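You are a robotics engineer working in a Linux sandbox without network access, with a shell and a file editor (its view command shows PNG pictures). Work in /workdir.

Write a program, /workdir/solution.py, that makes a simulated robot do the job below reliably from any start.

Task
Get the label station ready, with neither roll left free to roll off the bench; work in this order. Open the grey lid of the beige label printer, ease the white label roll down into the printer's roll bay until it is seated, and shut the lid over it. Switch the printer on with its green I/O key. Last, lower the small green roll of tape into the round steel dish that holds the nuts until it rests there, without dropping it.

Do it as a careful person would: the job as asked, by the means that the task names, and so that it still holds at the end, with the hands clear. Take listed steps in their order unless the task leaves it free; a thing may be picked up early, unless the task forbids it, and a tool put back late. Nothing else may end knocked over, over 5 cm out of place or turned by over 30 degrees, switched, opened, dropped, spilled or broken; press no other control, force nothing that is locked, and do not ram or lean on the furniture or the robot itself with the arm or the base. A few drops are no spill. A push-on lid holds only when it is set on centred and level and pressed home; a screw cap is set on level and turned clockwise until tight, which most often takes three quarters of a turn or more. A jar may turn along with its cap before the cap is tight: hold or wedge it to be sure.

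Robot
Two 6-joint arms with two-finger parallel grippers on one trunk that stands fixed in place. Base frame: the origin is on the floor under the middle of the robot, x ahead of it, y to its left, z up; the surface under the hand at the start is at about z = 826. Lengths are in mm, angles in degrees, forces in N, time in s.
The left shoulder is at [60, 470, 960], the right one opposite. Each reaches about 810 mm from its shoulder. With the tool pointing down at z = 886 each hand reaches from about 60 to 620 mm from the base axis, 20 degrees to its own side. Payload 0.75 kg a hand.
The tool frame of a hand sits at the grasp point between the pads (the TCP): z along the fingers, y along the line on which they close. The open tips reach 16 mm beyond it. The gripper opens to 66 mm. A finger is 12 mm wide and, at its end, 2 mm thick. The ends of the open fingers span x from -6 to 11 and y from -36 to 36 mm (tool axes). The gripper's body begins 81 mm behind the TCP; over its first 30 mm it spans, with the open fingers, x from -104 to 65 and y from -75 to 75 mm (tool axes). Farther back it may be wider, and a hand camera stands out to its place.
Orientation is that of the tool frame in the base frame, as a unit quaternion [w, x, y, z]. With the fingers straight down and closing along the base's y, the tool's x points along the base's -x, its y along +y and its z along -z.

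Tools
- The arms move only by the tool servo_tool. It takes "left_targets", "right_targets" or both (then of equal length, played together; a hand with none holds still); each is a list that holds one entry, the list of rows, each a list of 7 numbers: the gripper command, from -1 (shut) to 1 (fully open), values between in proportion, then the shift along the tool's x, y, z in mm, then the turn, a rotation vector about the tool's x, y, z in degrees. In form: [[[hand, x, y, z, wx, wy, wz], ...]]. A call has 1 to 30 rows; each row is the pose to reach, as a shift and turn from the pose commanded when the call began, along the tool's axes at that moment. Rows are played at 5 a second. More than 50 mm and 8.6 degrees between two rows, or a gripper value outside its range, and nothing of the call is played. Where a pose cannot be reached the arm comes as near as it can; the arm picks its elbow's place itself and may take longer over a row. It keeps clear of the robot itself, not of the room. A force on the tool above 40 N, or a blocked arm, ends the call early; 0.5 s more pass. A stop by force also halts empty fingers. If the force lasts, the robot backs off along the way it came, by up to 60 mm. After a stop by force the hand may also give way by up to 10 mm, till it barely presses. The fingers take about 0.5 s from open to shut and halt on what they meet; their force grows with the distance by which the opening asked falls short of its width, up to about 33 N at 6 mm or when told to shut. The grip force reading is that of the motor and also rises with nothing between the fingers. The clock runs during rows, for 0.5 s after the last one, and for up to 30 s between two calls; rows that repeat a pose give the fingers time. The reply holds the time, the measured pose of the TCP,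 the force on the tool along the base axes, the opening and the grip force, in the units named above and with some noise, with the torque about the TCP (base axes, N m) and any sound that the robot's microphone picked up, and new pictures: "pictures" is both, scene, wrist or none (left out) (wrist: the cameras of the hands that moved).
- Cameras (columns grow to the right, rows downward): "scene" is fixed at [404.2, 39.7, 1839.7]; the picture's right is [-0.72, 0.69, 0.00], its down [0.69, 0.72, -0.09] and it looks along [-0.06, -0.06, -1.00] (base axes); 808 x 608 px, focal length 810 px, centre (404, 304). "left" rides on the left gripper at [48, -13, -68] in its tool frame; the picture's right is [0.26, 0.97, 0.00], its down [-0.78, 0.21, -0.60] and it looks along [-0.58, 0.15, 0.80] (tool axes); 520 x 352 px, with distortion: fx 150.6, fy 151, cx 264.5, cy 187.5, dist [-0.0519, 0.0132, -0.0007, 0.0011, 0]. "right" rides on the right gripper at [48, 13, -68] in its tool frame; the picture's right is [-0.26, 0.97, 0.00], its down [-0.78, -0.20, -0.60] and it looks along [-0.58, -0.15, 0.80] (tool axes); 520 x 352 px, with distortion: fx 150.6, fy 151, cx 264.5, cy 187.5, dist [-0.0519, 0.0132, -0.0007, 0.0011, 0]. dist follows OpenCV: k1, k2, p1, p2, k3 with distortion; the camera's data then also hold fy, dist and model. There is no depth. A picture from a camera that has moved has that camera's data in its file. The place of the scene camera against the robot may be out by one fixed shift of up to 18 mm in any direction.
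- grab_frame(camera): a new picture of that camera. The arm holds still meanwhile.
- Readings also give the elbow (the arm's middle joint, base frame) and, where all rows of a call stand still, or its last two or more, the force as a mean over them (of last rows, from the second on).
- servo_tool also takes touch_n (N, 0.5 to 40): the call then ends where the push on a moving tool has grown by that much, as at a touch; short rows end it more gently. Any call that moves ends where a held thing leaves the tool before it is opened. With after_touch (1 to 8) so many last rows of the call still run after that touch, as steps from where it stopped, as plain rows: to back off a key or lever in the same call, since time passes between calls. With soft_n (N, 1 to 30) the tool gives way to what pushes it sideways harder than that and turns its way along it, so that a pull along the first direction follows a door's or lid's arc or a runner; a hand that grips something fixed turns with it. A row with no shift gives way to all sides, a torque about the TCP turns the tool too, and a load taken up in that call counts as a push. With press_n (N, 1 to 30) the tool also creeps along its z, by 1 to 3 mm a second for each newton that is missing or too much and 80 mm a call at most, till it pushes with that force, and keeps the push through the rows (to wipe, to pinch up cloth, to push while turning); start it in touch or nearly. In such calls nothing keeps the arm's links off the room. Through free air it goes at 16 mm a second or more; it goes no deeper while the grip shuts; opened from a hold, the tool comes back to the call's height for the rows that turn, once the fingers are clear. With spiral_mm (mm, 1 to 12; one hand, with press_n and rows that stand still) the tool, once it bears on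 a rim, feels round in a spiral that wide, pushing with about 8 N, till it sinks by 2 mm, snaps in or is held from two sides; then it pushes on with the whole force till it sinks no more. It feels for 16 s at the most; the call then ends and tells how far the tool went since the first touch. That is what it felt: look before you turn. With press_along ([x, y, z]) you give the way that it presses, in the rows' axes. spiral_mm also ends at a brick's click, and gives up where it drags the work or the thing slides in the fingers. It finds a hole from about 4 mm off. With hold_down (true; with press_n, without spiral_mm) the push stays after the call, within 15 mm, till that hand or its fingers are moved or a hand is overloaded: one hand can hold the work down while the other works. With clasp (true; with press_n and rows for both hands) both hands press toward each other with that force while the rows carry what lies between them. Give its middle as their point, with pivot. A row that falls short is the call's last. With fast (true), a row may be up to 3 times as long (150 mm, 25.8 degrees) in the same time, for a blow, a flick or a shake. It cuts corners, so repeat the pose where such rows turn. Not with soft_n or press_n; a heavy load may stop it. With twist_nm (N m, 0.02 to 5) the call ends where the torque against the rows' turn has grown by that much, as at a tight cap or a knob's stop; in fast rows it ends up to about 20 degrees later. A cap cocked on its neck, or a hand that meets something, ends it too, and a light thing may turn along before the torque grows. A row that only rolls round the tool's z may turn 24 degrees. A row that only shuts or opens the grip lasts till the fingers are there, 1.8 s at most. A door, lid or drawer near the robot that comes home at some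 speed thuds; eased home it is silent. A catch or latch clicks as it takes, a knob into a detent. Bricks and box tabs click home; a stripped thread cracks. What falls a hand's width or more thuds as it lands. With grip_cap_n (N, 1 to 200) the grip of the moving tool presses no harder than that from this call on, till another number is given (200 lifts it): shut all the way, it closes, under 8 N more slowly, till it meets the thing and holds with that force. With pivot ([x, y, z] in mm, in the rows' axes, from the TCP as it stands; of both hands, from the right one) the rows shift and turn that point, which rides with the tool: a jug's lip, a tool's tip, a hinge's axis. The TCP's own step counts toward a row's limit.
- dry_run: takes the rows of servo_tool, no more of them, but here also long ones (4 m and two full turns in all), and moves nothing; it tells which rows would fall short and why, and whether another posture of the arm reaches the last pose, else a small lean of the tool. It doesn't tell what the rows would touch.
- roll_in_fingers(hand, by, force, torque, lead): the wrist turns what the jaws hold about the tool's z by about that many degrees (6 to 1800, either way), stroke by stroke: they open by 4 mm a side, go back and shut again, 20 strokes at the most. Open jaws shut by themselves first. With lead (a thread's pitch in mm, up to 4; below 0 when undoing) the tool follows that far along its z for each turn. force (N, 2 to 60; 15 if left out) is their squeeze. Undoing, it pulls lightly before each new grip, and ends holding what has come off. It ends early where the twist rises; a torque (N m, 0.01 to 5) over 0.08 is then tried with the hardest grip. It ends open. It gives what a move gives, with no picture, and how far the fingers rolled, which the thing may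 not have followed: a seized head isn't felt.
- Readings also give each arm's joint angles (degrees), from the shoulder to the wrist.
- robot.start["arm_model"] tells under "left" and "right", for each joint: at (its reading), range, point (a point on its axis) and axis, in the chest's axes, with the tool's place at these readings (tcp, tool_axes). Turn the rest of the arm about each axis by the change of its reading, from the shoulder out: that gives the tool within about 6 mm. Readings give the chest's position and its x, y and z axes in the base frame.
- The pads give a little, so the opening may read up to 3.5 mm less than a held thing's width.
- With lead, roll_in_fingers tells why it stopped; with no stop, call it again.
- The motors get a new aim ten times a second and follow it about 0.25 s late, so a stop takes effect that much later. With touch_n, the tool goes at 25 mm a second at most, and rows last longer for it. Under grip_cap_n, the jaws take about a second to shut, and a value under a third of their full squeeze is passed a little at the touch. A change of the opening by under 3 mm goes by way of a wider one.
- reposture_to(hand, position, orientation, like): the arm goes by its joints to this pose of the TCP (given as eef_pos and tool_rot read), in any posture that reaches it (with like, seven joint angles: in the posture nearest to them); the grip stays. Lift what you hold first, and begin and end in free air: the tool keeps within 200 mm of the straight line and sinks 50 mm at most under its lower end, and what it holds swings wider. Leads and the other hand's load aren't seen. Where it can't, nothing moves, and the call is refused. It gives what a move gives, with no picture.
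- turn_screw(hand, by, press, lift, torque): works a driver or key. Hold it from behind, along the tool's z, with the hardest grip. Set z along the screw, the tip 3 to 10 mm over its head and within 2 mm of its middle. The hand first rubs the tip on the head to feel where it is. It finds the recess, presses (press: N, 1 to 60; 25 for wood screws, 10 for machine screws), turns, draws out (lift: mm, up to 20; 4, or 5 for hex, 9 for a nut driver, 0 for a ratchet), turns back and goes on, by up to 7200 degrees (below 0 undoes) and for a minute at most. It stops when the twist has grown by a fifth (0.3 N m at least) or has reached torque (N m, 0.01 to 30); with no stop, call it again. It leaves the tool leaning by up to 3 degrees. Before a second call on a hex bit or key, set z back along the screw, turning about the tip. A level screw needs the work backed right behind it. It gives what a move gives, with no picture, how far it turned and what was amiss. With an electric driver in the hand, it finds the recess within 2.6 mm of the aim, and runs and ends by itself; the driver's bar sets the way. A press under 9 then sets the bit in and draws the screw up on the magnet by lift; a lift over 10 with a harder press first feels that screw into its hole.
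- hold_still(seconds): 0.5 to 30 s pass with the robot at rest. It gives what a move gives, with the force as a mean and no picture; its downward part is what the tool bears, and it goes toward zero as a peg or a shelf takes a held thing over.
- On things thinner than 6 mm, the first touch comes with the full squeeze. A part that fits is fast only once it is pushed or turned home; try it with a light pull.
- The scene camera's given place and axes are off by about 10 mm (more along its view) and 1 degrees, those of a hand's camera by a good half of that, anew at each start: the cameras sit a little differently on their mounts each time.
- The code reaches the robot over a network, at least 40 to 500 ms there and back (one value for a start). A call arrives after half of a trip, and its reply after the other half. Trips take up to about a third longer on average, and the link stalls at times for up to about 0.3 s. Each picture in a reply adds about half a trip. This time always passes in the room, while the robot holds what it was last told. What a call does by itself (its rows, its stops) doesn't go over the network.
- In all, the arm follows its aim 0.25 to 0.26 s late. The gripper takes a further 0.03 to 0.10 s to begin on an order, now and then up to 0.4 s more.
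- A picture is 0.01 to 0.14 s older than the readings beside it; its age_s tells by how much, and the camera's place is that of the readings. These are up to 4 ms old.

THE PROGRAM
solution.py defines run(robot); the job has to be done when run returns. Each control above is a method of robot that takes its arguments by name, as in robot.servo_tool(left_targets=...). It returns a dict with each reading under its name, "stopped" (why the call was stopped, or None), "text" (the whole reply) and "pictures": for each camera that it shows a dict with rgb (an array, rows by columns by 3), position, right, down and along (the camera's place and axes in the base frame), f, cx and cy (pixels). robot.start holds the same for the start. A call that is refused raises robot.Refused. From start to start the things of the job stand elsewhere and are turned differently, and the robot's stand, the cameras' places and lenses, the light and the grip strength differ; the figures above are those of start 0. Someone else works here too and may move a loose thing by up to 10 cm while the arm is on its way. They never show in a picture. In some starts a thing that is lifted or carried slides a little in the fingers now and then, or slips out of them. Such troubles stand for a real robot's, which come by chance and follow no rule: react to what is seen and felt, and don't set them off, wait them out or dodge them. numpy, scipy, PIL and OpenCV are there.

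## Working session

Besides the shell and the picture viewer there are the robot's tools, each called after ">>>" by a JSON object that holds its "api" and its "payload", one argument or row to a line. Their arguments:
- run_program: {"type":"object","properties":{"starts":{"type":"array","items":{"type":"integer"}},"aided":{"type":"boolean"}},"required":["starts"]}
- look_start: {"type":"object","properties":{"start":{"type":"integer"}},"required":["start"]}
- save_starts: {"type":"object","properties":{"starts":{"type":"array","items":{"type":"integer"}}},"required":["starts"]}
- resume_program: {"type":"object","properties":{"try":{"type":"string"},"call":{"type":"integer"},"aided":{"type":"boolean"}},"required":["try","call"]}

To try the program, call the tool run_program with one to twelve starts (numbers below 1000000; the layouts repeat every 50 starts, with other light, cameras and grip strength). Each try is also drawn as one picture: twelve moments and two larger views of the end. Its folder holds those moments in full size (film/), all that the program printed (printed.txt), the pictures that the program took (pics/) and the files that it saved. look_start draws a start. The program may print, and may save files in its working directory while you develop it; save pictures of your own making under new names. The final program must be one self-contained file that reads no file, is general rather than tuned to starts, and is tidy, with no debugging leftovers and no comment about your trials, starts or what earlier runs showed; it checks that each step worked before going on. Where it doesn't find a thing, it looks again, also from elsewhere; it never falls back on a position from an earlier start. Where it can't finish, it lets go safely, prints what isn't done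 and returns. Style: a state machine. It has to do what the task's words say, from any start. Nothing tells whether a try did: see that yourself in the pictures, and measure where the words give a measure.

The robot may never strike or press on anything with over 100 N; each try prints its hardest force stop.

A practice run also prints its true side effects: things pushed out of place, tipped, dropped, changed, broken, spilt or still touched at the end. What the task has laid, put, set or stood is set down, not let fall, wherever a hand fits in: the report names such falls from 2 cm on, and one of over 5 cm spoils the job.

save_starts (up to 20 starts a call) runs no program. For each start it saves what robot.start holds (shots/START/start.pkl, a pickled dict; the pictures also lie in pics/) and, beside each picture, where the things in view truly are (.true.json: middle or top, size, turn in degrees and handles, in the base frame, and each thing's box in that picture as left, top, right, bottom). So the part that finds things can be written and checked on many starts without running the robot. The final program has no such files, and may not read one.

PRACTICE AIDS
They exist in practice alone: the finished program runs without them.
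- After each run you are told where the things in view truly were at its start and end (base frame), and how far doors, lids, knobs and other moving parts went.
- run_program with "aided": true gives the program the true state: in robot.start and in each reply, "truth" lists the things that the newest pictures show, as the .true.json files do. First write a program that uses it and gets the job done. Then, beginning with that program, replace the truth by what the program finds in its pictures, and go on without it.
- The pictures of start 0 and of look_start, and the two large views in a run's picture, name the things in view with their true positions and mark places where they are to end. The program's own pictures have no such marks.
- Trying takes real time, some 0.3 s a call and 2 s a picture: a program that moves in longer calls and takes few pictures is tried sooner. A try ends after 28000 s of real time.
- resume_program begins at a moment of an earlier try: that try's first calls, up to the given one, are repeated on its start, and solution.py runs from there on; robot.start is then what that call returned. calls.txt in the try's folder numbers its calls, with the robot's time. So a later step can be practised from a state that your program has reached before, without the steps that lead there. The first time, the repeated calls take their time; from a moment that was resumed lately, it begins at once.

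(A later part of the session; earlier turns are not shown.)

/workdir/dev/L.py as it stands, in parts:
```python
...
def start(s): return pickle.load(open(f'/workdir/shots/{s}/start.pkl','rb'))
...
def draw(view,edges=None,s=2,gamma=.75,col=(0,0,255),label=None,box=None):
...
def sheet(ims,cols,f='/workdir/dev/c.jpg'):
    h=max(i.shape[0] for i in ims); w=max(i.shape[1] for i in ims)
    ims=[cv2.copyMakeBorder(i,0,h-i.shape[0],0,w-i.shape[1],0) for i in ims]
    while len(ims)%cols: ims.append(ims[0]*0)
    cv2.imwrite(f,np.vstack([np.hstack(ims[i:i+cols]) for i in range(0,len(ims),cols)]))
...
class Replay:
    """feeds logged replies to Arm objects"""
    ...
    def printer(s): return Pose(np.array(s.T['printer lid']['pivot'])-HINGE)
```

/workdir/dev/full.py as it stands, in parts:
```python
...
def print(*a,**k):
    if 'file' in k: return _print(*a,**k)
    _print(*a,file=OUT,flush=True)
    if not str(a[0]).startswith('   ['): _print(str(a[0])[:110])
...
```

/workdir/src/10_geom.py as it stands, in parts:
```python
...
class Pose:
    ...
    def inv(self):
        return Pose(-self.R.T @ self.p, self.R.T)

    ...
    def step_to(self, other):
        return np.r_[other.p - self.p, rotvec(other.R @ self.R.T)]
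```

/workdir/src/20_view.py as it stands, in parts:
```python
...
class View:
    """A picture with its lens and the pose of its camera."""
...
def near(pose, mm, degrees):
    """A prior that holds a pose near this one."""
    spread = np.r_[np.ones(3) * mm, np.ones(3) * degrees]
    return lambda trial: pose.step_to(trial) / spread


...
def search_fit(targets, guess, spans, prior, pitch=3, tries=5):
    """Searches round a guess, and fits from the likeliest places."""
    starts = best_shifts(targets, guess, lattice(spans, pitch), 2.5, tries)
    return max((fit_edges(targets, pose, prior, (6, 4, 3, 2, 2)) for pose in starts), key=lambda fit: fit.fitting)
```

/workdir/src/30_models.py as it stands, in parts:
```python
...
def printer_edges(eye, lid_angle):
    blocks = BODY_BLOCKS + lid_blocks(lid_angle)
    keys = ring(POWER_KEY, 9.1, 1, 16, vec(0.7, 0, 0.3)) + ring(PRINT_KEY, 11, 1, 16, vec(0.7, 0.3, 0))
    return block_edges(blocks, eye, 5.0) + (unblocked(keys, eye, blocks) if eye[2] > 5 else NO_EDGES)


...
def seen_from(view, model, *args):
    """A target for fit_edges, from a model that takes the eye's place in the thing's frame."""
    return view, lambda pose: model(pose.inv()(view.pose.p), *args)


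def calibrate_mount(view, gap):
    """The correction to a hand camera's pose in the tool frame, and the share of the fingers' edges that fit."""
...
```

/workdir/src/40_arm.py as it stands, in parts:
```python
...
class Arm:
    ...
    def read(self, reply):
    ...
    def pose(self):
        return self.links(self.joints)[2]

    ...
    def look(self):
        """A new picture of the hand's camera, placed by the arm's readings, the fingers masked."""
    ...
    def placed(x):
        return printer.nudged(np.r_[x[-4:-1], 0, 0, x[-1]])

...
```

>>> {"api": "run_program", "payload": {
  "starts": [1,2,3,4,5,6,8,12],
  "aided": true
}}

```text
start 1: the program ran to its end; ended at 290 s after 155 calls; force stops 0; side effects: none; picture: runs/018_start1/film.png
truly, at the start (base frame, mm): printer lid middle [407.0, 145.0, 928.0], turned to -0.0 degrees (shut 0.0, open 105.0); label roll middle [237.0, -71.0, 864.0], turned -94.0 degrees; printer power key middle [305.0, 185.0, 901.0], slid to -0.0 (shut 0.0, open 2.0); insulating tape middle [298.0, -167.0, 835.0], turned -158.0 degrees; parts dish top [440.0, -60.0, 840.0], turned -90.0 degrees; print key middle [305.0, 105.0, 901.0], slid to -0.0 (shut 0.0, open 2.0); scale power key middle [272.0, -510.0, 869.0], slid to -0.0 (shut 0.0, open 2.0); tare key middle [272.0, -550.0, 869.0], slid to -0.0 (shut 0.0, open 2.0); parts scale middle [375.0, -435.0, 863.0], turned -90.0 degrees; label printer middle [367.0, 145.0, 864.0], turned -90.0 degrees; label printer plug middle [535.0, 313.0, 906.0], turned 0.0 degrees; label printer cord middle [509.0, 237.0, 836.0]; nut middle [432.0, -30.0, 844.0], turned -21.0 degrees; barcode scanner middle [588.0, 10.0, 922.0], turned -90.0 degrees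; come key middle [607.0, -470.0, 854.0], slid to -0.0 (shut 0.0, open 2.0); nut middle [410.0, -72.0, 844.0], turned 25.0 degrees
truly, at the end (base frame, mm): printer lid middle [407.0, 145.0, 928.0], turned to -0.0 degrees (shut 0.0, open 105.0); printer power key middle [305.0, 185.0, 901.0], slid to -0.0 (shut 0.0, open 2.0); insulating tape middle [442.0, -61.0, 857.0], turned -159.0 degrees; parts dish top [440.0, -60.0, 840.0], turned -90.0 degrees; scale power key middle [272.0, -510.0, 869.0], slid to -0.0 (shut 0.0, open 2.0); tare key middle [272.0, -550.0, 869.0], slid to -0.0 (shut 0.0, open 2.0); parts scale middle [375.0, -435.0, 863.0], turned -90.0 degrees; label printer plug middle [535.0, 313.0, 906.0], turned 0.0 degrees
truly, parts that move: printer lid turns from 0 (shut) to 105 (open) degrees: -0 at the start, -0 to 92.1 on the way, -0 at the end; printer power key slides from 0 (shut) to 2 (open) mm: -0 at the start, -0 to 1.5 on the way, -0 at the end; print key slides from 0 (shut) to 2 (open) mm: -0 at the start, -0 to -0 on the way, -0 at the end; scale power key slides from 0 (shut) to 2 (open) mm: -0 at the start, -0 to -0 on the way, -0 at the end; tare key slides from 0 (shut) to 2 (open) mm: -0 at the start, -0 to -0 on the way, -0 at the end; come key slides from 0 (shut) to 2 (open) mm: -0 at the start, -0 to -0 on the way, -0 at the end; down key slides from 0 (shut) to 2 (open) mm: -0 at the start, -0 to -0 on the way, -0 at the end; remote power key slides from 0 (shut) to 2 (open) mm: -0 at the start, -0 to -0 on the way, -0 at the end
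The label station is ready.
find_station open_lid fetch_roll lay_roll fetch_roll seat_roll check_bay shut_lid switch_on fetch_tape set_tape cpu 36

start 2: the program ran to its end; ended at 347 s after 196 calls; force stops 1, the hardest at 40 N; side effects: none; picture: runs/018_start2/film.png
truly, at the start (base frame, mm): printer lid middle [457.0, 95.0, 928.0], turned to -0.0 degrees (shut 0.0, open 105.0); label roll middle [330.0, -30.0, 864.0], turned 100.0 degrees; printer power key middle [355.0, 135.0, 901.0], slid to -0.0 (shut 0.0, open 2.0); insulating tape middle [362.0, -269.0, 835.0], turned -33.0 degrees; parts dish top [490.0, -110.0, 840.0], turned -90.0 degrees; print key middle [355.0, 55.0, 901.0], slid to -0.0 (shut 0.0, open 2.0); label printer middle [417.0, 95.0, 864.0], turned -90.0 degrees; nut middle [460.0, -122.0, 844.0], turned 25.0 degrees; nut middle [488.0, -113.0, 844.0], turned 2.0 degrees; nut middle [482.0, -80.0, 844.0], turned -21.0 degrees; nut middle [494.0, -141.0, 844.0], turned -90.0 degrees; steel parts dish middle [490.0, -110.0, 847.0], turned -90.0 degrees; nut middle [516.0, -126.0, 844.0], turned -67.0 degrees; nut middle [520.0, -99.0, 844.0], turned -44.0 degrees; label printer plug middle [585.0, 263.0, 906.0], turned 0.0 degrees; label printer cord middle [559.0, 187.0, 836.0]
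truly, at the end (base frame, mm): printer lid middle [457.0, 95.0, 928.0], turned to -0.0 degrees (shut 0.0, open 105.0); printer's roll bay top [458.0, 95.0, 838.0], turned -90.0 degrees; printer power key middle [355.0, 135.0, 901.0], slid to -0.0 (shut 0.0, open 2.0); insulating tape middle [490.0, -109.0, 857.0], turned -33.0 degrees; parts dish top [490.0, -110.0, 840.0], turned -90.0 degrees; scale power key middle [322.0, -560.0, 869.0], slid to -0.0 (shut 0.0, open 2.0); tare key middle [322.0, -600.0, 869.0], slid to -0.0 (shut 0.0, open 2.0); parts scale middle [425.0, -485.0, 863.0], turned -90.0 degrees
truly, parts that move: printer lid turns from 0 (shut) to 105 (open) degrees: -0 at the start, -0 to 93.3 on the way, -0 at the end; printer power key slides from 0 (shut) to 2 (open) mm: -0 at the start, -0 to 1.5 on the way, -0 at the end; print key slides from 0 (shut) to 2 (open) mm: -0 at the start, -0 to -0 on the way, -0 at the end; scale power key slides from 0 (shut) to 2 (open) mm: -0 at the start, -0 to -0 on the way, -0 at the end; tare key slides from 0 (shut) to 2 (open) mm: -0 at the start, -0 to -0 on the way, -0 at the end; scanner trigger slides from 0 (shut) to 4 (open) mm: -0 at the start, -0 to -0 on the way, -0 at the end; left bench drawer slides from 0 (shut) to 360 (open) mm: 0 at the start, 0 to 0 on the way, 0 at the end
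fetch_roll: the right arm stopped: stopped in row 2 (right hand): the force on the tool passed its limit at 40
The label station is ready.
find_station open_lid fetch_roll recover fetch_roll lay_roll fetch_roll lay_roll fetch_roll seat_roll check_bay shut_lid switch_on fetch_tape set_tape cpu 45

start 3: the program ran to its end; ended at 319 s after 165 calls; force stops 0; side effects: none; picture: runs/018_start3/film.png
truly, at the start (base frame, mm): printer lid middle [457.0, 95.0, 928.0], turned to -0.0 degrees (shut 0.0, open 105.0); label roll middle [295.0, -93.0, 864.0], turned -61.0 degrees; printer power key middle [355.0, 135.0, 901.0], slid to -0.0 (shut 0.0, open 2.0); insulating tape middle [441.0, -248.0, 835.0], turned -43.0 degrees; parts dish top [490.0, -110.0, 840.0], turned -90.0 degrees; print key middle [355.0, 55.0, 901.0], slid to -0.0 (shut 0.0, open 2.0); label printer middle [417.0, 95.0, 864.0], turned -90.0 degrees; nut middle [460.0, -122.0, 844.0], turned 25.0 degrees; nut middle [482.0, -80.0, 844.0], turned -21.0 degrees; nut middle [488.0, -113.0, 844.0], turned 2.0 degrees; nut middle [494.0, -141.0, 844.0], turned -90.0 degrees; steel parts dish middle [490.0, -110.0, 847.0], turned -90.0 degrees; nut middle [516.0, -126.0, 844.0], turned -67.0 degrees; nut middle [520.0, -99.0, 844.0], turned -44.0 degrees; label printer plug middle [585.0, 263.0, 906.0], turned 0.0 degrees
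truly, at the end (base frame, mm): printer lid middle [457.0, 95.0, 928.0], turned to -0.0 degrees (shut 0.0, open 105.0); printer's roll bay top [458.0, 95.0, 838.0], turned -90.0 degrees; printer power key middle [355.0, 135.0, 901.0], slid to -0.0 (shut 0.0, open 2.0); insulating tape middle [492.0, -109.0, 857.0], turned -41.0 degrees; parts dish top [490.0, -110.0, 840.0], turned -90.0 degrees; scale power key middle [322.0, -560.0, 869.0], slid to -0.0 (shut 0.0, open 2.0); tare key middle [322.0, -600.0, 869.0], slid to -0.0 (shut 0.0, open 2.0); parts scale middle [425.0, -485.0, 863.0], turned -90.0 degrees
truly, parts that move: printer lid turns from 0 (shut) to 105 (open) degrees: -0 at the start, -0 to 93.8 on the way, -0 at the end; printer power key slides from 0 (shut) to 2 (open) mm: -0 at the start, -0 to 1.5 on the way, -0 at the end; print key slides from 0 (shut) to 2 (open) mm: -0 at the start, -0 to -0 on the way, -0 at the end; scale power key slides from 0 (shut) to 2 (open) mm: -0 at the start, -0 to -0 on the way, -0 at the end; tare key slides from 0 (shut) to 2 (open) mm: -0 at the start, -0 to -0 on the way, -0 at the end; scanner trigger slides from 0 (shut) to 4 (open) mm: -0 at the start, -0 to -0 on the way, -0 at the end; left bench drawer slides from 0 (shut) to 360 (open) mm: 0 at the start, 0 to 0 on the way, 0 at the end
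The label station is ready.
find_station open_lid fetch_roll lay_roll fetch_roll seat_roll check_bay shut_lid switch_on fetch_tape set_tape cpu 36

start 4: the program ran to its end; ended at 289 s after 138 calls; force stops 0; side effects: none; picture: runs/018_start4/film.png
truly, at the start (base frame, mm): printer lid middle [407.0, 145.0, 928.0], turned to -0.0 degrees (shut 0.0, open 105.0); label roll middle [259.0, -82.0, 864.0], turned -16.0 degrees; printer power key middle [305.0, 185.0, 901.0], slid to -0.0 (shut 0.0, open 2.0); insulating tape middle [241.0, -190.0, 835.0], turned -90.0 degrees; parts dish top [440.0, -60.0, 840.0], turned -90.0 degrees; print key middle [305.0, 105.0, 901.0], slid to -0.0 (shut 0.0, open 2.0); scale power key middle [272.0, -510.0, 869.0], slid to -0.0 (shut 0.0, open 2.0); tare key middle [272.0, -550.0, 869.0], slid to -0.0 (shut 0.0, open 2.0); parts scale middle [375.0, -435.0, 863.0], turned -90.0 degrees; label printer middle [367.0, 145.0, 864.0], turned -90.0 degrees; label printer plug middle [535.0, 313.0, 906.0], turned 0.0 degrees; label printer cord middle [509.0, 237.0, 836.0]; nut middle [432.0, -30.0, 844.0], turned -21.0 degrees; barcode scanner middle [588.0, 10.0, 922.0], turned -90.0 degrees; nut middle [410.0, -72.0, 844.0], turned 25.0 degrees; nut middle [438.0, -63.0, 844.0], turned 2.0 degrees
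truly, at the end (base frame, mm): printer lid middle [407.0, 145.0, 928.0], turned to -0.0 degrees (shut 0.0, open 105.0); printer power key middle [305.0, 185.0, 901.0], slid to -0.0 (shut 0.0, open 2.0); insulating tape middle [440.0, -58.0, 857.0], turned -75.0 degrees; parts dish top [440.0, -60.0, 840.0], turned -90.0 degrees; scale power key middle [272.0, -510.0, 869.0], slid to -0.0 (shut 0.0, open 2.0); tare key middle [272.0, -550.0, 869.0], slid to -0.0 (shut 0.0, open 2.0); parts scale middle [375.0, -435.0, 863.0], turned -90.0 degrees; label printer plug middle [535.0, 313.0, 906.0], turned 0.0 degrees
truly, parts that move: printer lid turns from 0 (shut) to 105 (open) degrees: -0 at the start, -0 to 92.7 on the way, -0 at the end; printer power key slides from 0 (shut) to 2 (open) mm: -0 at the start, -0 to 1.1 on the way, -0 at the end; print key slides from 0 (shut) to 2 (open) mm: -0 at the start, -0 to -0 on the way, -0 at the end; scale power key slides from 0 (shut) to 2 (open) mm: -0 at the start, -0 to -0 on the way, -0 at the end; tare key slides from 0 (shut) to 2 (open) mm: -0 at the start, -0 to -0 on the way, -0 at the end; come key slides from 0 (shut) to 2 (open) mm: -0 at the start, -0 to -0 on the way, -0 at the end; down key slides from 0 (shut) to 2 (open) mm: -0 at the start, -0 to -0 on the way, -0 at the end; remote power key slides from 0 (shut) to 2 (open) mm: -0 at the start, -0 to -0 on the way, -0 at the end
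The label station is ready.
find_station open_lid fetch_roll seat_roll check_bay shut_lid switch_on fetch_tape set_tape cpu 32

start 5: the program ran to its end; ended at 316 s after 156 calls; force stops 0; side effects: none; picture: runs/018_start5/film.png
truly, at the start (base frame, mm): printer lid middle [457.0, 95.0, 928.0], turned to -0.0 degrees (shut 0.0, open 105.0); label roll middle [302.0, -61.0, 864.0], turned 110.0 degrees; printer power key middle [355.0, 135.0, 901.0], slid to -0.0 (shut 0.0, open 2.0); insulating tape middle [296.0, -225.0, 835.0], turned 122.0 degrees; parts dish top [490.0, -110.0, 840.0], turned -90.0 degrees; print key middle [355.0, 55.0, 901.0], slid to -0.0 (shut 0.0, open 2.0); label printer middle [417.0, 95.0, 864.0], turned -90.0 degrees; nut middle [460.0, -122.0, 844.0], turned 25.0 degrees; nut middle [482.0, -80.0, 844.0], turned -21.0 degrees; nut middle [488.0, -113.0, 844.0], turned 2.0 degrees; nut middle [494.0, -141.0, 844.0], turned -90.0 degrees; steel parts dish middle [490.0, -110.0, 847.0], turned -90.0 degrees; nut middle [516.0, -126.0, 844.0], turned -67.0 degrees; nut middle [520.0, -99.0, 844.0], turned -44.0 degrees; label printer plug middle [585.0, 263.0, 906.0], turned 0.0 degrees; label printer cord middle [559.0, 187.0, 836.0]
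truly, at the end (base frame, mm): printer lid middle [457.0, 95.0, 928.0], turned to -0.0 degrees (shut 0.0, open 105.0); printer's roll bay top [458.0, 95.0, 838.0], turned -90.0 degrees; printer power key middle [355.0, 135.0, 901.0], slid to -0.0 (shut 0.0, open 2.0); insulating tape middle [491.0, -109.0, 857.0], turned 140.0 degrees; parts dish top [490.0, -110.0, 840.0], turned -90.0 degrees; scale power key middle [322.0, -560.0, 869.0], slid to -0.0 (shut 0.0, open 2.0); tare key middle [322.0, -600.0, 869.0], slid to -0.0 (shut 0.0, open 2.0); parts scale middle [425.0, -485.0, 863.0], turned -90.0 degrees
truly, parts that move: printer lid turns from 0 (shut) to 105 (open) degrees: -0 at the start, -0 to 93.1 on the way, -0 at the end; printer power key slides from 0 (shut) to 2 (open) mm: -0 at the start, -0 to 1.5 on the way, -0 at the end; print key slides from 0 (shut) to 2 (open) mm: -0 at the start, -0 to -0 on the way, -0 at the end; scale power key slides from 0 (shut) to 2 (open) mm: -0 at the start, -0 to -0 on the way, -0 at the end; tare key slides from 0 (shut) to 2 (open) mm: -0 at the start, -0 to -0 on the way, -0 at the end; scanner trigger slides from 0 (shut) to 4 (open) mm: -0 at the start, -0 to -0 on the way, -0 at the end; left bench drawer slides from 0 (shut) to 360 (open) mm: 0 at the start, 0 to 0 on the way, 0 at the end
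The label station is ready.
find_station open_lid fetch_roll lay_roll fetch_roll seat_roll check_bay shut_lid switch_on fetch_tape set_tape cpu 36

start 6: the program ran to its end; ended at 259 s after 140 calls; force stops 0; side effects: none; picture: runs/018_start6/film.png
truly, at the start (base frame, mm): printer lid middle [457.0, 145.0, 928.0], turned to -0.0 degrees (shut 0.0, open 105.0); label roll middle [326.0, -22.0, 864.0], turned -21.0 degrees; printer power key middle [355.0, 185.0, 901.0], slid to -0.0 (shut 0.0, open 2.0); insulating tape middle [447.0, -213.0, 835.0], turned 42.0 degrees; parts dish top [490.0, -60.0, 840.0], turned -90.0 degrees; print key middle [355.0, 105.0, 901.0], slid to -0.0 (shut 0.0, open 2.0); label printer middle [417.0, 145.0, 864.0], turned -90.0 degrees; nut middle [460.0, -72.0, 844.0], turned 25.0 degrees; nut middle [488.0, -63.0, 844.0], turned 2.0 degrees; nut middle [482.0, -30.0, 844.0], turned -21.0 degrees; nut middle [494.0, -91.0, 844.0], turned -90.0 degrees; steel parts dish middle [490.0, -60.0, 847.0], turned -90.0 degrees; nut middle [516.0, -76.0, 844.0], turned -67.0 degrees; nut middle [520.0, -49.0, 844.0], turned -44.0 degrees
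truly, at the end (base frame, mm): printer lid middle [457.0, 145.0, 928.0], turned to -0.0 degrees (shut 0.0, open 105.0); printer power key middle [355.0, 185.0, 901.0], slid to -0.0 (shut 0.0, open 2.0); insulating tape middle [489.0, -58.0, 857.0], turned 55.0 degrees; parts dish top [490.0, -60.0, 840.0], turned -90.0 degrees; scale power key middle [322.0, -510.0, 869.0], slid to -0.0 (shut 0.0, open 2.0); tare key middle [322.0, -550.0, 869.0], slid to -0.0 (shut 0.0, open 2.0); parts scale middle [425.0, -435.0, 863.0], turned -90.0 degrees
truly, parts that move: printer lid turns from 0 (shut) to 105 (open) degrees: -0 at the start, -0 to 93.7 on the way, -0 at the end; printer power key slides from 0 (shut) to 2 (open) mm: -0 at the start, -0 to 1.5 on the way, -0 at the end; print key slides from 0 (shut) to 2 (open) mm: -0 at the start, -0 to -0 on the way, -0 at the end; scale power key slides from 0 (shut) to 2 (open) mm: -0 at the start, -0 to -0 on the way, -0 at the end; tare key slides from 0 (shut) to 2 (open) mm: -0 at the start, -0 to -0 on the way, -0 at the end; scanner trigger slides from 0 (shut) to 4 (open) mm: -0 at the start, -0 to -0 on the way, -0 at the end; left bench drawer slides from 0 (shut) to 360 (open) mm: 0 at the start, 0 to 0 on the way, 0 at the end
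The label station is ready.
find_station open_lid fetch_roll seat_roll check_bay shut_lid switch_on fetch_tape set_tape cpu 33

start 8: the program ran to its end; ended at 251 s after 134 calls; force stops 0; side effects: none; picture: runs/018_start8/film.png
truly, at the start (base frame, mm): printer lid middle [457.0, 145.0, 928.0], turned to -0.0 degrees (shut 0.0, open 105.0); label roll middle [285.0, -104.0, 864.0], turned 87.0 degrees; printer power key middle [355.0, 185.0, 901.0], slid to -0.0 (shut 0.0, open 2.0); insulating tape middle [531.0, -227.0, 835.0], turned -105.0 degrees; parts dish top [490.0, -60.0, 840.0], turned -90.0 degrees; print key middle [355.0, 105.0, 901.0], slid to -0.0 (shut 0.0, open 2.0); label printer middle [417.0, 145.0, 864.0], turned -90.0 degrees; nut middle [460.0, -72.0, 844.0], turned 25.0 degrees; nut middle [488.0, -63.0, 844.0], turned 2.0 degrees; nut middle [482.0, -30.0, 844.0], turned -21.0 degrees; nut middle [494.0, -91.0, 844.0], turned -90.0 degrees; steel parts dish middle [490.0, -60.0, 847.0], turned -90.0 degrees; label printer plug middle [585.0, 313.0, 906.0], turned 0.0 degrees; nut middle [516.0, -76.0, 844.0], turned -67.0 degrees; nut middle [520.0, -49.0, 844.0], turned -44.0 degrees; label printer cord middle [559.0, 237.0, 836.0]
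truly, at the end (base frame, mm): printer lid middle [457.0, 145.0, 928.0], turned to -0.0 degrees (shut 0.0, open 105.0); printer power key middle [355.0, 185.0, 901.0], slid to -0.0 (shut 0.0, open 2.0); insulating tape middle [491.0, -57.0, 857.0], turned -107.0 degrees; parts dish top [490.0, -60.0, 840.0], turned -90.0 degrees; scale power key middle [322.0, -510.0, 869.0], slid to -0.0 (shut 0.0, open 2.0); tare key middle [322.0, -550.0, 869.0], slid to -0.0 (shut 0.0, open 2.0); parts scale middle [425.0, -435.0, 863.0], turned -90.0 degrees
truly, parts that move: printer lid turns from 0 (shut) to 105 (open) degrees: -0 at the start, -0 to 92.5 on the way, -0 at the end; printer power key slides from 0 (shut) to 2 (open) mm: -0 at the start, -0 to 1.5 on the way, -0 at the end; print key slides from 0 (shut) to 2 (open) mm: -0 at the start, -0 to -0 on the way, -0 at the end; scale power key slides from 0 (shut) to 2 (open) mm: -0 at the start, -0 to -0 on the way, -0 at the end; tare key slides from 0 (shut) to 2 (open) mm: -0 at the start, -0 to -0 on the way, -0 at the end; scanner trigger slides from 0 (shut) to 4 (open) mm: -0 at the start, -0 to -0 on the way, -0 at the end; left bench drawer slides from 0 (shut) to 360 (open) mm: 0 at the start, 0 to 0 on the way, 0 at the end
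The label station is ready.
find_station open_lid fetch_roll seat_roll check_bay shut_lid switch_on fetch_tape set_tape cpu 31

start 12: the program ran to its end; ended at 222 s after 125 calls; force stops 0; side effects: none; picture: runs/018_start12/film.png
truly, at the start (base frame, mm): printer lid middle [507.0, 145.0, 928.0], turned to -0.0 degrees (shut 0.0, open 105.0); label roll middle [343.0, -84.0, 864.0], turned 120.0 degrees; printer power key middle [405.0, 185.0, 901.0], slid to -0.0 (shut 0.0, open 2.0); insulating tape middle [532.0, -192.0, 835.0], turned 67.0 degrees; parts dish top [540.0, -60.0, 840.0], turned -90.0 degrees; print key middle [405.0, 105.0, 901.0], slid to -0.0 (shut 0.0, open 2.0); scale power key middle [372.0, -510.0, 869.0], slid to -0.0 (shut 0.0, open 2.0); tare key middle [372.0, -550.0, 869.0], slid to -0.0 (shut 0.0, open 2.0); parts scale middle [475.0, -435.0, 863.0], turned -90.0 degrees; label printer middle [467.0, 145.0, 864.0], turned -90.0 degrees; label printer plug middle [635.0, 313.0, 906.0], turned 0.0 degrees; nut middle [532.0, -30.0, 844.0], turned -21.0 degrees
truly, at the end (base frame, mm): printer lid middle [507.0, 145.0, 928.0], turned to -0.0 degrees (shut 0.0, open 105.0); printer power key middle [405.0, 185.0, 901.0], slid to -0.0 (shut 0.0, open 2.0); insulating tape middle [541.0, -59.0, 857.0], turned 63.0 degrees; parts dish top [540.0, -60.0, 840.0], turned -90.0 degrees; scale power key middle [372.0, -510.0, 869.0], slid to -0.0 (shut 0.0, open 2.0); tare key middle [372.0, -550.0, 869.0], slid to -0.0 (shut 0.0, open 2.0); parts scale middle [475.0, -435.0, 863.0], turned -90.0 degrees
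truly, parts that move: printer lid turns from 0 (shut) to 105 (open) degrees: -0 at the start, -0 to 92.3 on the way, -0 at the end; printer power key slides from 0 (shut) to 2 (open) mm: -0 at the start, -0 to 1.5 on the way, -0 at the end; print key slides from 0 (shut) to 2 (open) mm: -0 at the start, -0 to -0 on the way, -0 at the end; scale power key slides from 0 (shut) to 2 (open) mm: -0 at the start, -0 to -0 on the way, -0 at the end; tare key slides from 0 (shut) to 2 (open) mm: -0 at the start, -0 to -0 on the way, -0 at the end; scanner trigger slides from 0 (shut) to 4 (open) mm: -0 at the start, -0 to -0 on the way, -0 at the end; left bench drawer slides from 0 (shut) to 360 (open) mm: 0 at the start, 0 to 0 on the way, 0 at the end; come key slides from 0 (shut) to 2 (open) mm: -0 at the start, -0 to -0 on the way, -0 at the end
The label station is ready.
find_station open_lid fetch_roll seat_roll check_bay shut_lid switch_on fetch_tape set_tape cpu 31
```

```bash
cd /workdir; grep -v "find_dish\|find_tape\|bright" runs/018_start2/diag.txt | sed 's/ tape \[.*//' | cut -c1-170 | sed -n 8,62p; for s in 1 2 3 4 5 6 8 12; do echo "-- $s"; grep "in bay\|  lid \|bright \[103\|thud" runs/018_start$s/diag.txt | sed 's/ tape \[.*//' | cut -c1-120 | tr '\n' ';' | sed 's/  */ /g' | cut -c1-700; echo; done
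```

```text
  printer_near [ 0.  -0.5 -1.8 -0.2 -0.3 -0.2] err [-6.7  2.2 -2.2 -0.  -0.1 -0. ]
  lid 0.0 0.68 true -0.0
  work [52] miss [ 0.3  1.8  2.8 -0.1 -0.3  0.4] gap 35.0 lid 93.3 roll [ -25. -125.  -39.] yaw 100.0 tilt 0
  work [53] miss [ 0.7 -1.1 -6.   0.5  0.4 -0.1] gap 54.6 lid 92.0 roll [ -25. -125.  -39.] yaw 100.0 tilt 0
== review [53] t110 lid 92.0 roll [ -25. -125.  -39.] yaw 100.0 tilt 0
  find_roll 79/80 [324.  -27.3 864. ] [-6.   2.7  0. ] yaw -0.3 tilt -0.0/0
  lid 84.0 0.66 true 92.0
  lid 88.0 0.65 true 92.0
== fetch_roll [58] t116 lid 92.0 roll [ -25. -125.  -39.] yaw 100.0 tilt 0
  pinch right az 100 dip 20 [ 28.9  16.4 119.1  88.8  62.5 138.2]
  roll_near 24 84/85 [  4.1 -23.4   0.    0.    0.    1.5] err [-15.9  42.3   0. ] yaw 0.1 tilt -0.0/3
   [63] t127 stopped in row 2 (right hand): the force on the tool passed its limit at 40 N (the readings are from after the stop); the commanded pose is now the measured 
fetch_roll: the right arm stopped: stopped in row 2 (right hand): the force on the tool passed its limit at 40 N (the readings are from after the stop); the commanded pos
== recover [63] t127 lid 92.0 roll [  -1. -183.  -39.] yaw 100.0 tilt 7
== review [66] t131 lid 92.0 roll [  -3. -183.  -39.] yaw 100.0 tilt 4
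  find_roll 78/78 [346.6 -85.6 864. ] [-5.4  2.4  0. ] yaw 0.7 tilt -0.0/4
  lid 84.0 0.66 true 92.0
  lid 88.0 0.65 true 92.0
== fetch_roll [68] t134 lid 92.0 roll [  -3. -183.  -39.] yaw 100.0 tilt 4
  pinch right az 101 dip 25 [ 20.1  14.7 117.6  76.6  66.8 142.5]
  roll_near 24 92/92 [-1.7 -0.1  0.   0.   0.   0.6] err [-7.1  2.3  0. ] yaw 1.3 tilt -0.0/4
  roll_near 6 90/90 [ 0.7  0.1  0.   0.   0.  -0. ] err [-6.5  2.4  0. ] yaw 1.2 tilt -0.0/4
  work [78] miss [ 0.  -1.7 -2.1 -0.6  0.  -0. ] gap 29.6 lid 92.0 roll [  -6. -165.  -27.] yaw 99.0 tilt 21
  held 70/70 change [1.2 0.1 0.1 0.3 1.3 0. ] err [-6.8  3.1  0.5] yaw 0.7 tilt 25.8/26 gap 28.4
== lay_roll [81] t153 lid 92.0 roll [  -9. -167.  -11.] yaw 100.0 tilt 26
  held 69/70 change [ 0.   0.1  0.  -0.2  0.   0. ] err [-6.3  2.   0.7] yaw 0.7 tilt 30.8/31 gap 28.1
  work [87] miss [-0.6 -0.3  0.4 -0.2 -0.2  0.2] gap 65.8 lid 92.0 roll [ -47. -196.  -39.] yaw 119.0 tilt 4
== review [87] t167 lid 92.0 roll [ -47. -196.  -39.] yaw 119.0 tilt 4
  find_roll 69/80 [301.7 -97.5 864. ] [-6.3  3.5  0. ] yaw -0.2 tilt -0.0/4
  lid 84.0 0.66 true 92.0
  lid 88.0 0.66 true 92.0
== fetch_roll [89] t170 lid 92.0 roll [ -47. -196.  -39.] yaw 119.0 tilt 4
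  pinch right az 119 dip 25 [ 20.6  20.2 108.7  65.4  80.6 141.4]
  roll_near 24 91/91 [-0.9 -0.9  0.   0.   0.   0.8] err [-7.2  2.6  0. ] yaw 0.6 tilt -0.0/4
  roll_near 6 89/92 [ 0.6  0.1  0.   0.   0.  -0. ] err [-6.7  2.7  0. ] yaw 0.6 tilt -0.0/4
  work [97] miss [ 0.2 -0.2  0.5 -0.2 -0.3  0.1] gap 29.1 lid 92.0 roll [ -56. -180.  -26.] yaw 118.0 tilt 26
  held 71/71 change [ 0.4  0.5 -1.7 -0.9  0.6  0. ] err [-6.4  2.2  0.9] yaw 1.3 tilt 27.0/27 gap 28.7
== lay_roll [100] t188 lid 92.0 roll [ -56. -181.   -5.] yaw 118.0 tilt 27
  held 70/70 change [ 0.   0.1 -0.  -0.2  0.1  0. ] err [-6.6  2.1  0.7] yaw 0.6 tilt 30.6/31 gap 28.3
  work [106] miss [-0.8  0.5  0.7 -0.1 -0.3  0.2] gap 65.5 lid 92.0 roll [ -24. -213.  -39.] yaw 133.0 tilt 4
== review [106] t201 lid 92.0 roll [ -24. -213.  -39.] yaw 133.0 tilt 4
  find_roll 71/80 [ 324.8 -114.8  864. ] [-6.2  3.2  0. ] yaw 0.6 tilt -0.0/4
  lid 84.0 0.66 true 92.0
  lid 88.0 0.66 true 92.0
== fetch_roll [108] t204 lid 92.0 roll [ -24. -213.  -39.] yaw 133.0 tilt 4
  pinch left az -46 dip 20 [  79.3   22.1  109.4 -117.5   35.2   45. ]
  roll_near 24 93/93 [ 0.9  0.2  0.   0.   0.  -0.3] err [-5.4  3.5  0. ] yaw 0.3 tilt -0.0/4
  roll_near 6 90/95 [0.8 0.2 0.  0.  0.  0.2] err [-4.5  3.6  0. ] yaw 0.5 tilt -0.0/4
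  work [116] miss [-0.4 -0.1 -2.9  0.3  0.1 -0.1] gap 29.6 lid 92.0 roll [ -14. -223.  -29.] yaw 134.0 tilt 18
  held 70/71 change [ 0.7  0.1 -0.4 -0.7  0.7  0. ] err [-4.2  3.7 -0.7] yaw 0.5 tilt 20.6/21 gap 28.5
== seat_roll [119] t223 lid 92.0 roll [ -14. -221.  -17.] yaw 134.0 tilt 21
  held 69/71 change [ 0.1 -0.6  0.   0.8  0.2 -0. ] err [-6.7  2.6  1.1] yaw 0.4 tilt 14.4/15 gap 28.2
  printer_near [0. 0. 0. 0. 0. 0.] err [-6.8  2.6 -0.4  0.1  0.2  0.2]
  work [133] miss [ 1.2 -0.2  3.9 -0.1 -0.5 -0.1] gap 66.0 lid 92.2 roll [ 98.  -2. -27.] yaw 90.0 tilt 4
== check_bay [133] t251 lid 92.2 roll [ 98.  -2. -27.] yaw 90.0 tilt 4
-- 1
 lid 0 0.84 true -0.0; lid 0.0 0.84 true -0.0; lid 0.0 0.59 true -0.0; lid 90.0 0.66 true 91.2; lid 90.0 0.66 true 91.2; bright [103. 0. 5.] 0.25; lid 90.0 0.66 true 91.2; lid 90.0 0.66 true 91.2; bright [103. 0. 5.] 0.25; in bay 125/146 [ 92.7 -1.4 -27.1] [ 0.7 57.3 -0.9] lid 91.4 roll [ 92. -2. -27.] yaw -90.0 tilt 4; lid 88.0 0.62 true 91.4; lid 88.0 0.62 true 91.4; lid 91.0 0.41 true 91.4; lid 0 0.84 true -0.0; lid 0.0 0.84 true -0.0; lid 0 0.84 true -0.0; lid 0.0 0.84 true -0.0; lid 0 0.84 true -0.0; lid 0.0 0.84 true -0.0;

-- 2
 lid 0 0.84 true -0.0; lid 0.0 0.84 true -0.0; lid 0.0 0.68 true -0.0; lid 84.0 0.66 true 92.0; lid 88.0 0.65 true 92.0; bright [103. 0. 5.] 0.28; lid 84.0 0.66 true 92.0; lid 88.0 0.65 true 92.0; bright [103. 0. 5.] 0.28; lid 84.0 0.66 true 92.0; lid 88.0 0.66 true 92.0; bright [103. 0. 5.] 0.28; lid 84.0 0.66 true 92.0; lid 88.0 0.66 true 92.0; bright [103. 0. 5.] 0.28; in bay 181/206 [ 97.9 -1.6 -27.4] [ 0.1 57.3 -0.2] lid 92.2 roll [ 98. -2. -27.] yaw 90.0 tilt 4; lid 84.0 0.64 true 92.2; lid 90.0 0.63 true 92.2; lid 91.0 0.45 true 92.2; lid 0 0.84 true -0.0; lid 0.0 0.84 true -0.0; lid 0 0.84 true -0.0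; lid 0.0 0.84 true -0.0; lid 0 0.84 true -0.0; lid 0.0 0.84 true -0.0;

-- 3
 lid 0 0.85 true -0.0; lid 0.0 0.85 true -0.0; lid 0.0 0.59 true -0.0; lid 90.0 0.7 true 92.8; lid 90.0 0.7 true 92.8; bright [103. 0. 5.] 0.26; lid 90.0 0.7 true 92.8; lid 90.0 0.7 true 92.8; bright [103. 0. 5.] 0.26; in bay 164/215 [ 98. -3.5 -24.8] [-0.1 57.3 0.2] lid 93.0 roll [ 97. -5. -27.] yaw -90.0 tilt 4; lid 90.0 0.67 true 93.0; lid 90.0 0.67 true 93.0; lid 93.0 0.5 true 93.0; lid 0 0.85 true -0.0; lid 0.0 0.85 true -0.0; lid 0 0.85 true -0.0; lid 0.0 0.85 true -0.0; lid 0 0.85 true -0.0; lid 0.0 0.85 true -0.0;

-- 4
 lid 0 0.74 true -0.0; lid 0.0 0.74 true -0.0; lid 0.0 0.64 true -0.0; lid 90.0 0.59 true 92.4; lid 90.0 0.59 true 92.4; bright [103. 0. 5.] 0.13; in bay 191/205 [ 97.3 -1.7 -27.8] [ 0.2 57.2 -2.9] lid 92.7 roll [ 96. -1. -27.] yaw -90.0 tilt 4; lid 92.0 0.57 true 92.7; lid 92.0 0.57 true 92.7; lid 94.0 0.42 true 92.7; lid 0 0.75 true -0.0; lid 0.0 0.75 true -0.0; lid 0 0.75 true -0.0; lid 0.0 0.75 true -0.0; lid 0 0.75 true -0.0; lid 0.0 0.75 true -0.0;

-- 5
 lid 0 0.85 true -0.0; lid 0.0 0.85 true -0.0; lid 0.0 0.66 true -0.0; lid 88.0 0.69 true 91.9; lid 88.0 0.69 true 91.9; bright [103. 0. 5.] 0.2; lid 90.0 0.68 true 91.9; lid 90.0 0.68 true 91.9; bright [103. 0. 5.] 0.2; in bay 163/200 [ 95.1 -3.5 -29. ] [-0.1 57.2 -3.3] lid 92.1 roll [ 94. -2. -27.] yaw 90.0 tilt 11; lid 90.0 0.67 true 92.1; lid 90.0 0.67 true 92.1; lid 92.0 0.46 true 92.1; lid 0 0.85 true -0.0; lid 0.0 0.85 true -0.0; lid 0 0.85 true -0.0; lid 0.0 0.85 true -0.0; lid 0 0.85 true -0.0; lid 0.0 0.85 true -0.0;

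-- 6
 lid 0 0.86 true -0.0; lid 0.0 0.86 true -0.0; lid 0.0 0.55 true -0.0; lid 90.0 0.68 true 92.5; lid 90.0 0.68 true 92.5; bright [103. 0. 5.] 0.23; in bay 123/144 [ 95.1 -0.3 -27. ] [ 0.7 57.3 -0.9] lid 92.7 roll [ 94. -1. -27.] yaw -91.0 tilt 4; lid 90.0 0.64 true 92.7; lid 90.0 0.64 true 92.7; lid 91.0 0.43 true 92.7; lid 0 0.86 true -0.0; lid 0.0 0.86 true -0.0; lid 0 0.86 true -0.0; lid 0.0 0.86 true -0.0; lid 0 0.87 true -0.0; lid 0.0 0.87 true -0.0;

-- 8
 lid 0 0.84 true -0.0; lid 0.0 0.84 true -0.0; lid 0.0 0.65 true -0.0; lid 80.0 0.64 true 92.1; lid 88.0 0.64 true 92.1; bright [103. 0. 5.] 0.21; in bay 128/146 [ 95.7 -0.9 -27. ] [-0.9 57.3 -1. ] lid 92.3 roll [ 95. -1. -27.] yaw 91.0 tilt 4; lid 90.0 0.62 true 92.3; lid 90.0 0.62 true 92.3; lid 92.0 0.38 true 92.3; lid 0 0.84 true -0.0; lid 0.0 0.84 true -0.0; lid 0 0.84 true -0.0; lid 0.0 0.84 true -0.0; lid 0 0.84 true -0.0; lid 0.0 0.84 true -0.0;

-- 12
 lid 0 0.81 true -0.0; lid 0.0 0.81 true -0.0; lid 0.0 0.66 true -0.0; lid 90.0 0.62 true 91.0; lid 90.0 0.62 true 91.0; bright [103. 0. 5.] 0.3; in bay 129/160 [ 96.1 -5.6 -26.9] [-0.9 57.3 -0.4] lid 91.1 roll [ 95. -6. -27.] yaw 91.0 tilt 4; lid 90.0 0.58 true 91.1; lid 90.0 0.58 true 91.1; lid 91.0 0.46 true 91.1; lid 0 0.81 true -0.0; lid 0.0 0.81 true -0.0; lid 0 0.81 true -0.0; lid 0.0 0.81 true -0.0; lid 0 0.81 true -0.0; lid 0.0 0.81 true -0.0;
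```

```bash
cd /workdir; cat > dev/t12.py <<'EOF'
exec(open('dev/L.py').read())
import sys,glob
# when do loose things move untouched, and how far is the nearest hand
for f in sorted(glob.glob(sys.argv[1]+'/log.pkl')):
    L=pickle.load(open(f,'rb')); last={}; hands=None; prev=None
    for i,(n,kw,r) in enumerate(L):
        if 'left_eef_pos' in r: prev,hands,t=hands,np.array([r['left_eef_pos'],r['right_eef_pos']]),r['t']
        for k in r.get('truth') or []:
            if k['name'] in('label roll','insulating tape','steel parts dish','label printer','barcode scanner'):
                c=np.array(k['centre'])
                if k['name'] in last:
                    c0,j,dmin=last[k['name']]
                    if np.linalg.norm(c-c0)>6 and dmin>75: print(f.split('/')[1],k['name'],'calls',j,i,f't{t:.0f}',c-c0,'nearest hand since',round(dmin))
                last[k['name']]=[c,i,1e9]
        for k,v in last.items(): v[2]=min(v[2],np.linalg.norm(hands-v[0],axis=1).min())
EOF
python3 dev/t12.py 'runs/01[78]*'; sed -n 1,45p runs/018_start2/calls.txt | awk '{printf "%s:%s:%s ", $1,$2,substr($4,1,4)}'; echo; cat > dev/t13.py <<'EOF'
exec(open('dev/L.py').read())
import sys
rp=Replay(sys.argv[1]); ims=[]
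for h,a in rp.arms.items():
    v=View(rp.start['pictures'][h]); v.pose=a.given_camera; m,sh=calibrate_mount(v,66); print(h,'mount',m.p,round(sh,2))
for i,n,kw,r in rp:
    if i>int(sys.argv[2]): break
    if n=='grab_frame' and kw['camera']!='scene':
        a=rp.arms[kw['camera']]; v=a.look(); P=rp.printer()
        f=search_fit([seen_from(v,printer_edges,0)],P,(45,)*3,near(P,45,4),4); print(i,kw['camera'],f.fitting,f.tried,P.step_to(f.pose))
        ims.append(draw(v,printer_edges(f.pose.inv()(v.pose.p),0).placed(f.pose),.8,label=i))
sheet(ims,4)
EOF
python3 dev/t13.py 018_start2 40
```

```text
018_start2 label roll calls 59 60 t123 [ 10. -44.   0.] nearest hand since 580
018_start2 label roll calls 60 61 t123 [  4. -19.   0.] nearest hand since 91
018_start2 label roll calls 61 62 t125 [9. 4. 0.] nearest hand since 84
1:6.1:serv 2:7.4:repo 3:11.0:serv 4:12.5:repo 5:12.6:grab 6:19.6:repo 7:19.6:grab 8:21.8:repo 9:23.2:repo 10:24.6:repo 11:26.0:repo 12:26.9:repo 13:27.0:grab 14:28.8:repo 15:30.3:repo 16:31.9:repo 17:33.4:repo 18:35.0:repo 19:36.5:repo 20:38.0:repo 21:39.2:repo 22:41.1:serv 23:41.2:grab 24:43.4:serv 25:46.5:repo 26:46.5:grab 27:49.5:repo 28:51.5:repo 29:53.2:serv 30:53.3:grab 31:57.6:serv 32:58.9:repo 33:63.5:serv 34:63.5:grab 35:69.7:serv 36:73.9:repo 37:73.9:grab 38:79.8:repo 39:79.9:grab 40:84.0:repo 41:84.0:grab 42:85.7:grab 43:90.3:serv 44:92.1:repo 45:93.8:repo 
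left mount [-2.83  8.63 12.68] 0.9
right mount [ 4.71 -2.5  -7.88] 0.92
7 left 186 216 [ 6.67 -8.62  1.97  0.36 -4.18 -1.86]
13 left 180 189 [-30.26   0.38  -8.44   0.61  -0.36  -4.13]
23 left 134 136 [-10.26  16.03  -0.23   3.18  -0.78  -1.63]
26 left 116 143 [ -0.4    2.89 -11.59   1.39  -1.95  -0.54]
30 right 160 189 [ 1.22  0.24 -2.83  0.57 -0.93 -1.55]
34 right 216 260 [-0.41  3.1   5.89  0.37 -0.16 -2.05]
37 right 150 193 [-6.09  2.5  -7.07  0.28  0.9   0.42]
39 right 195 209 [-2.8   3.06  0.68  1.1   0.03 -0.39]
```

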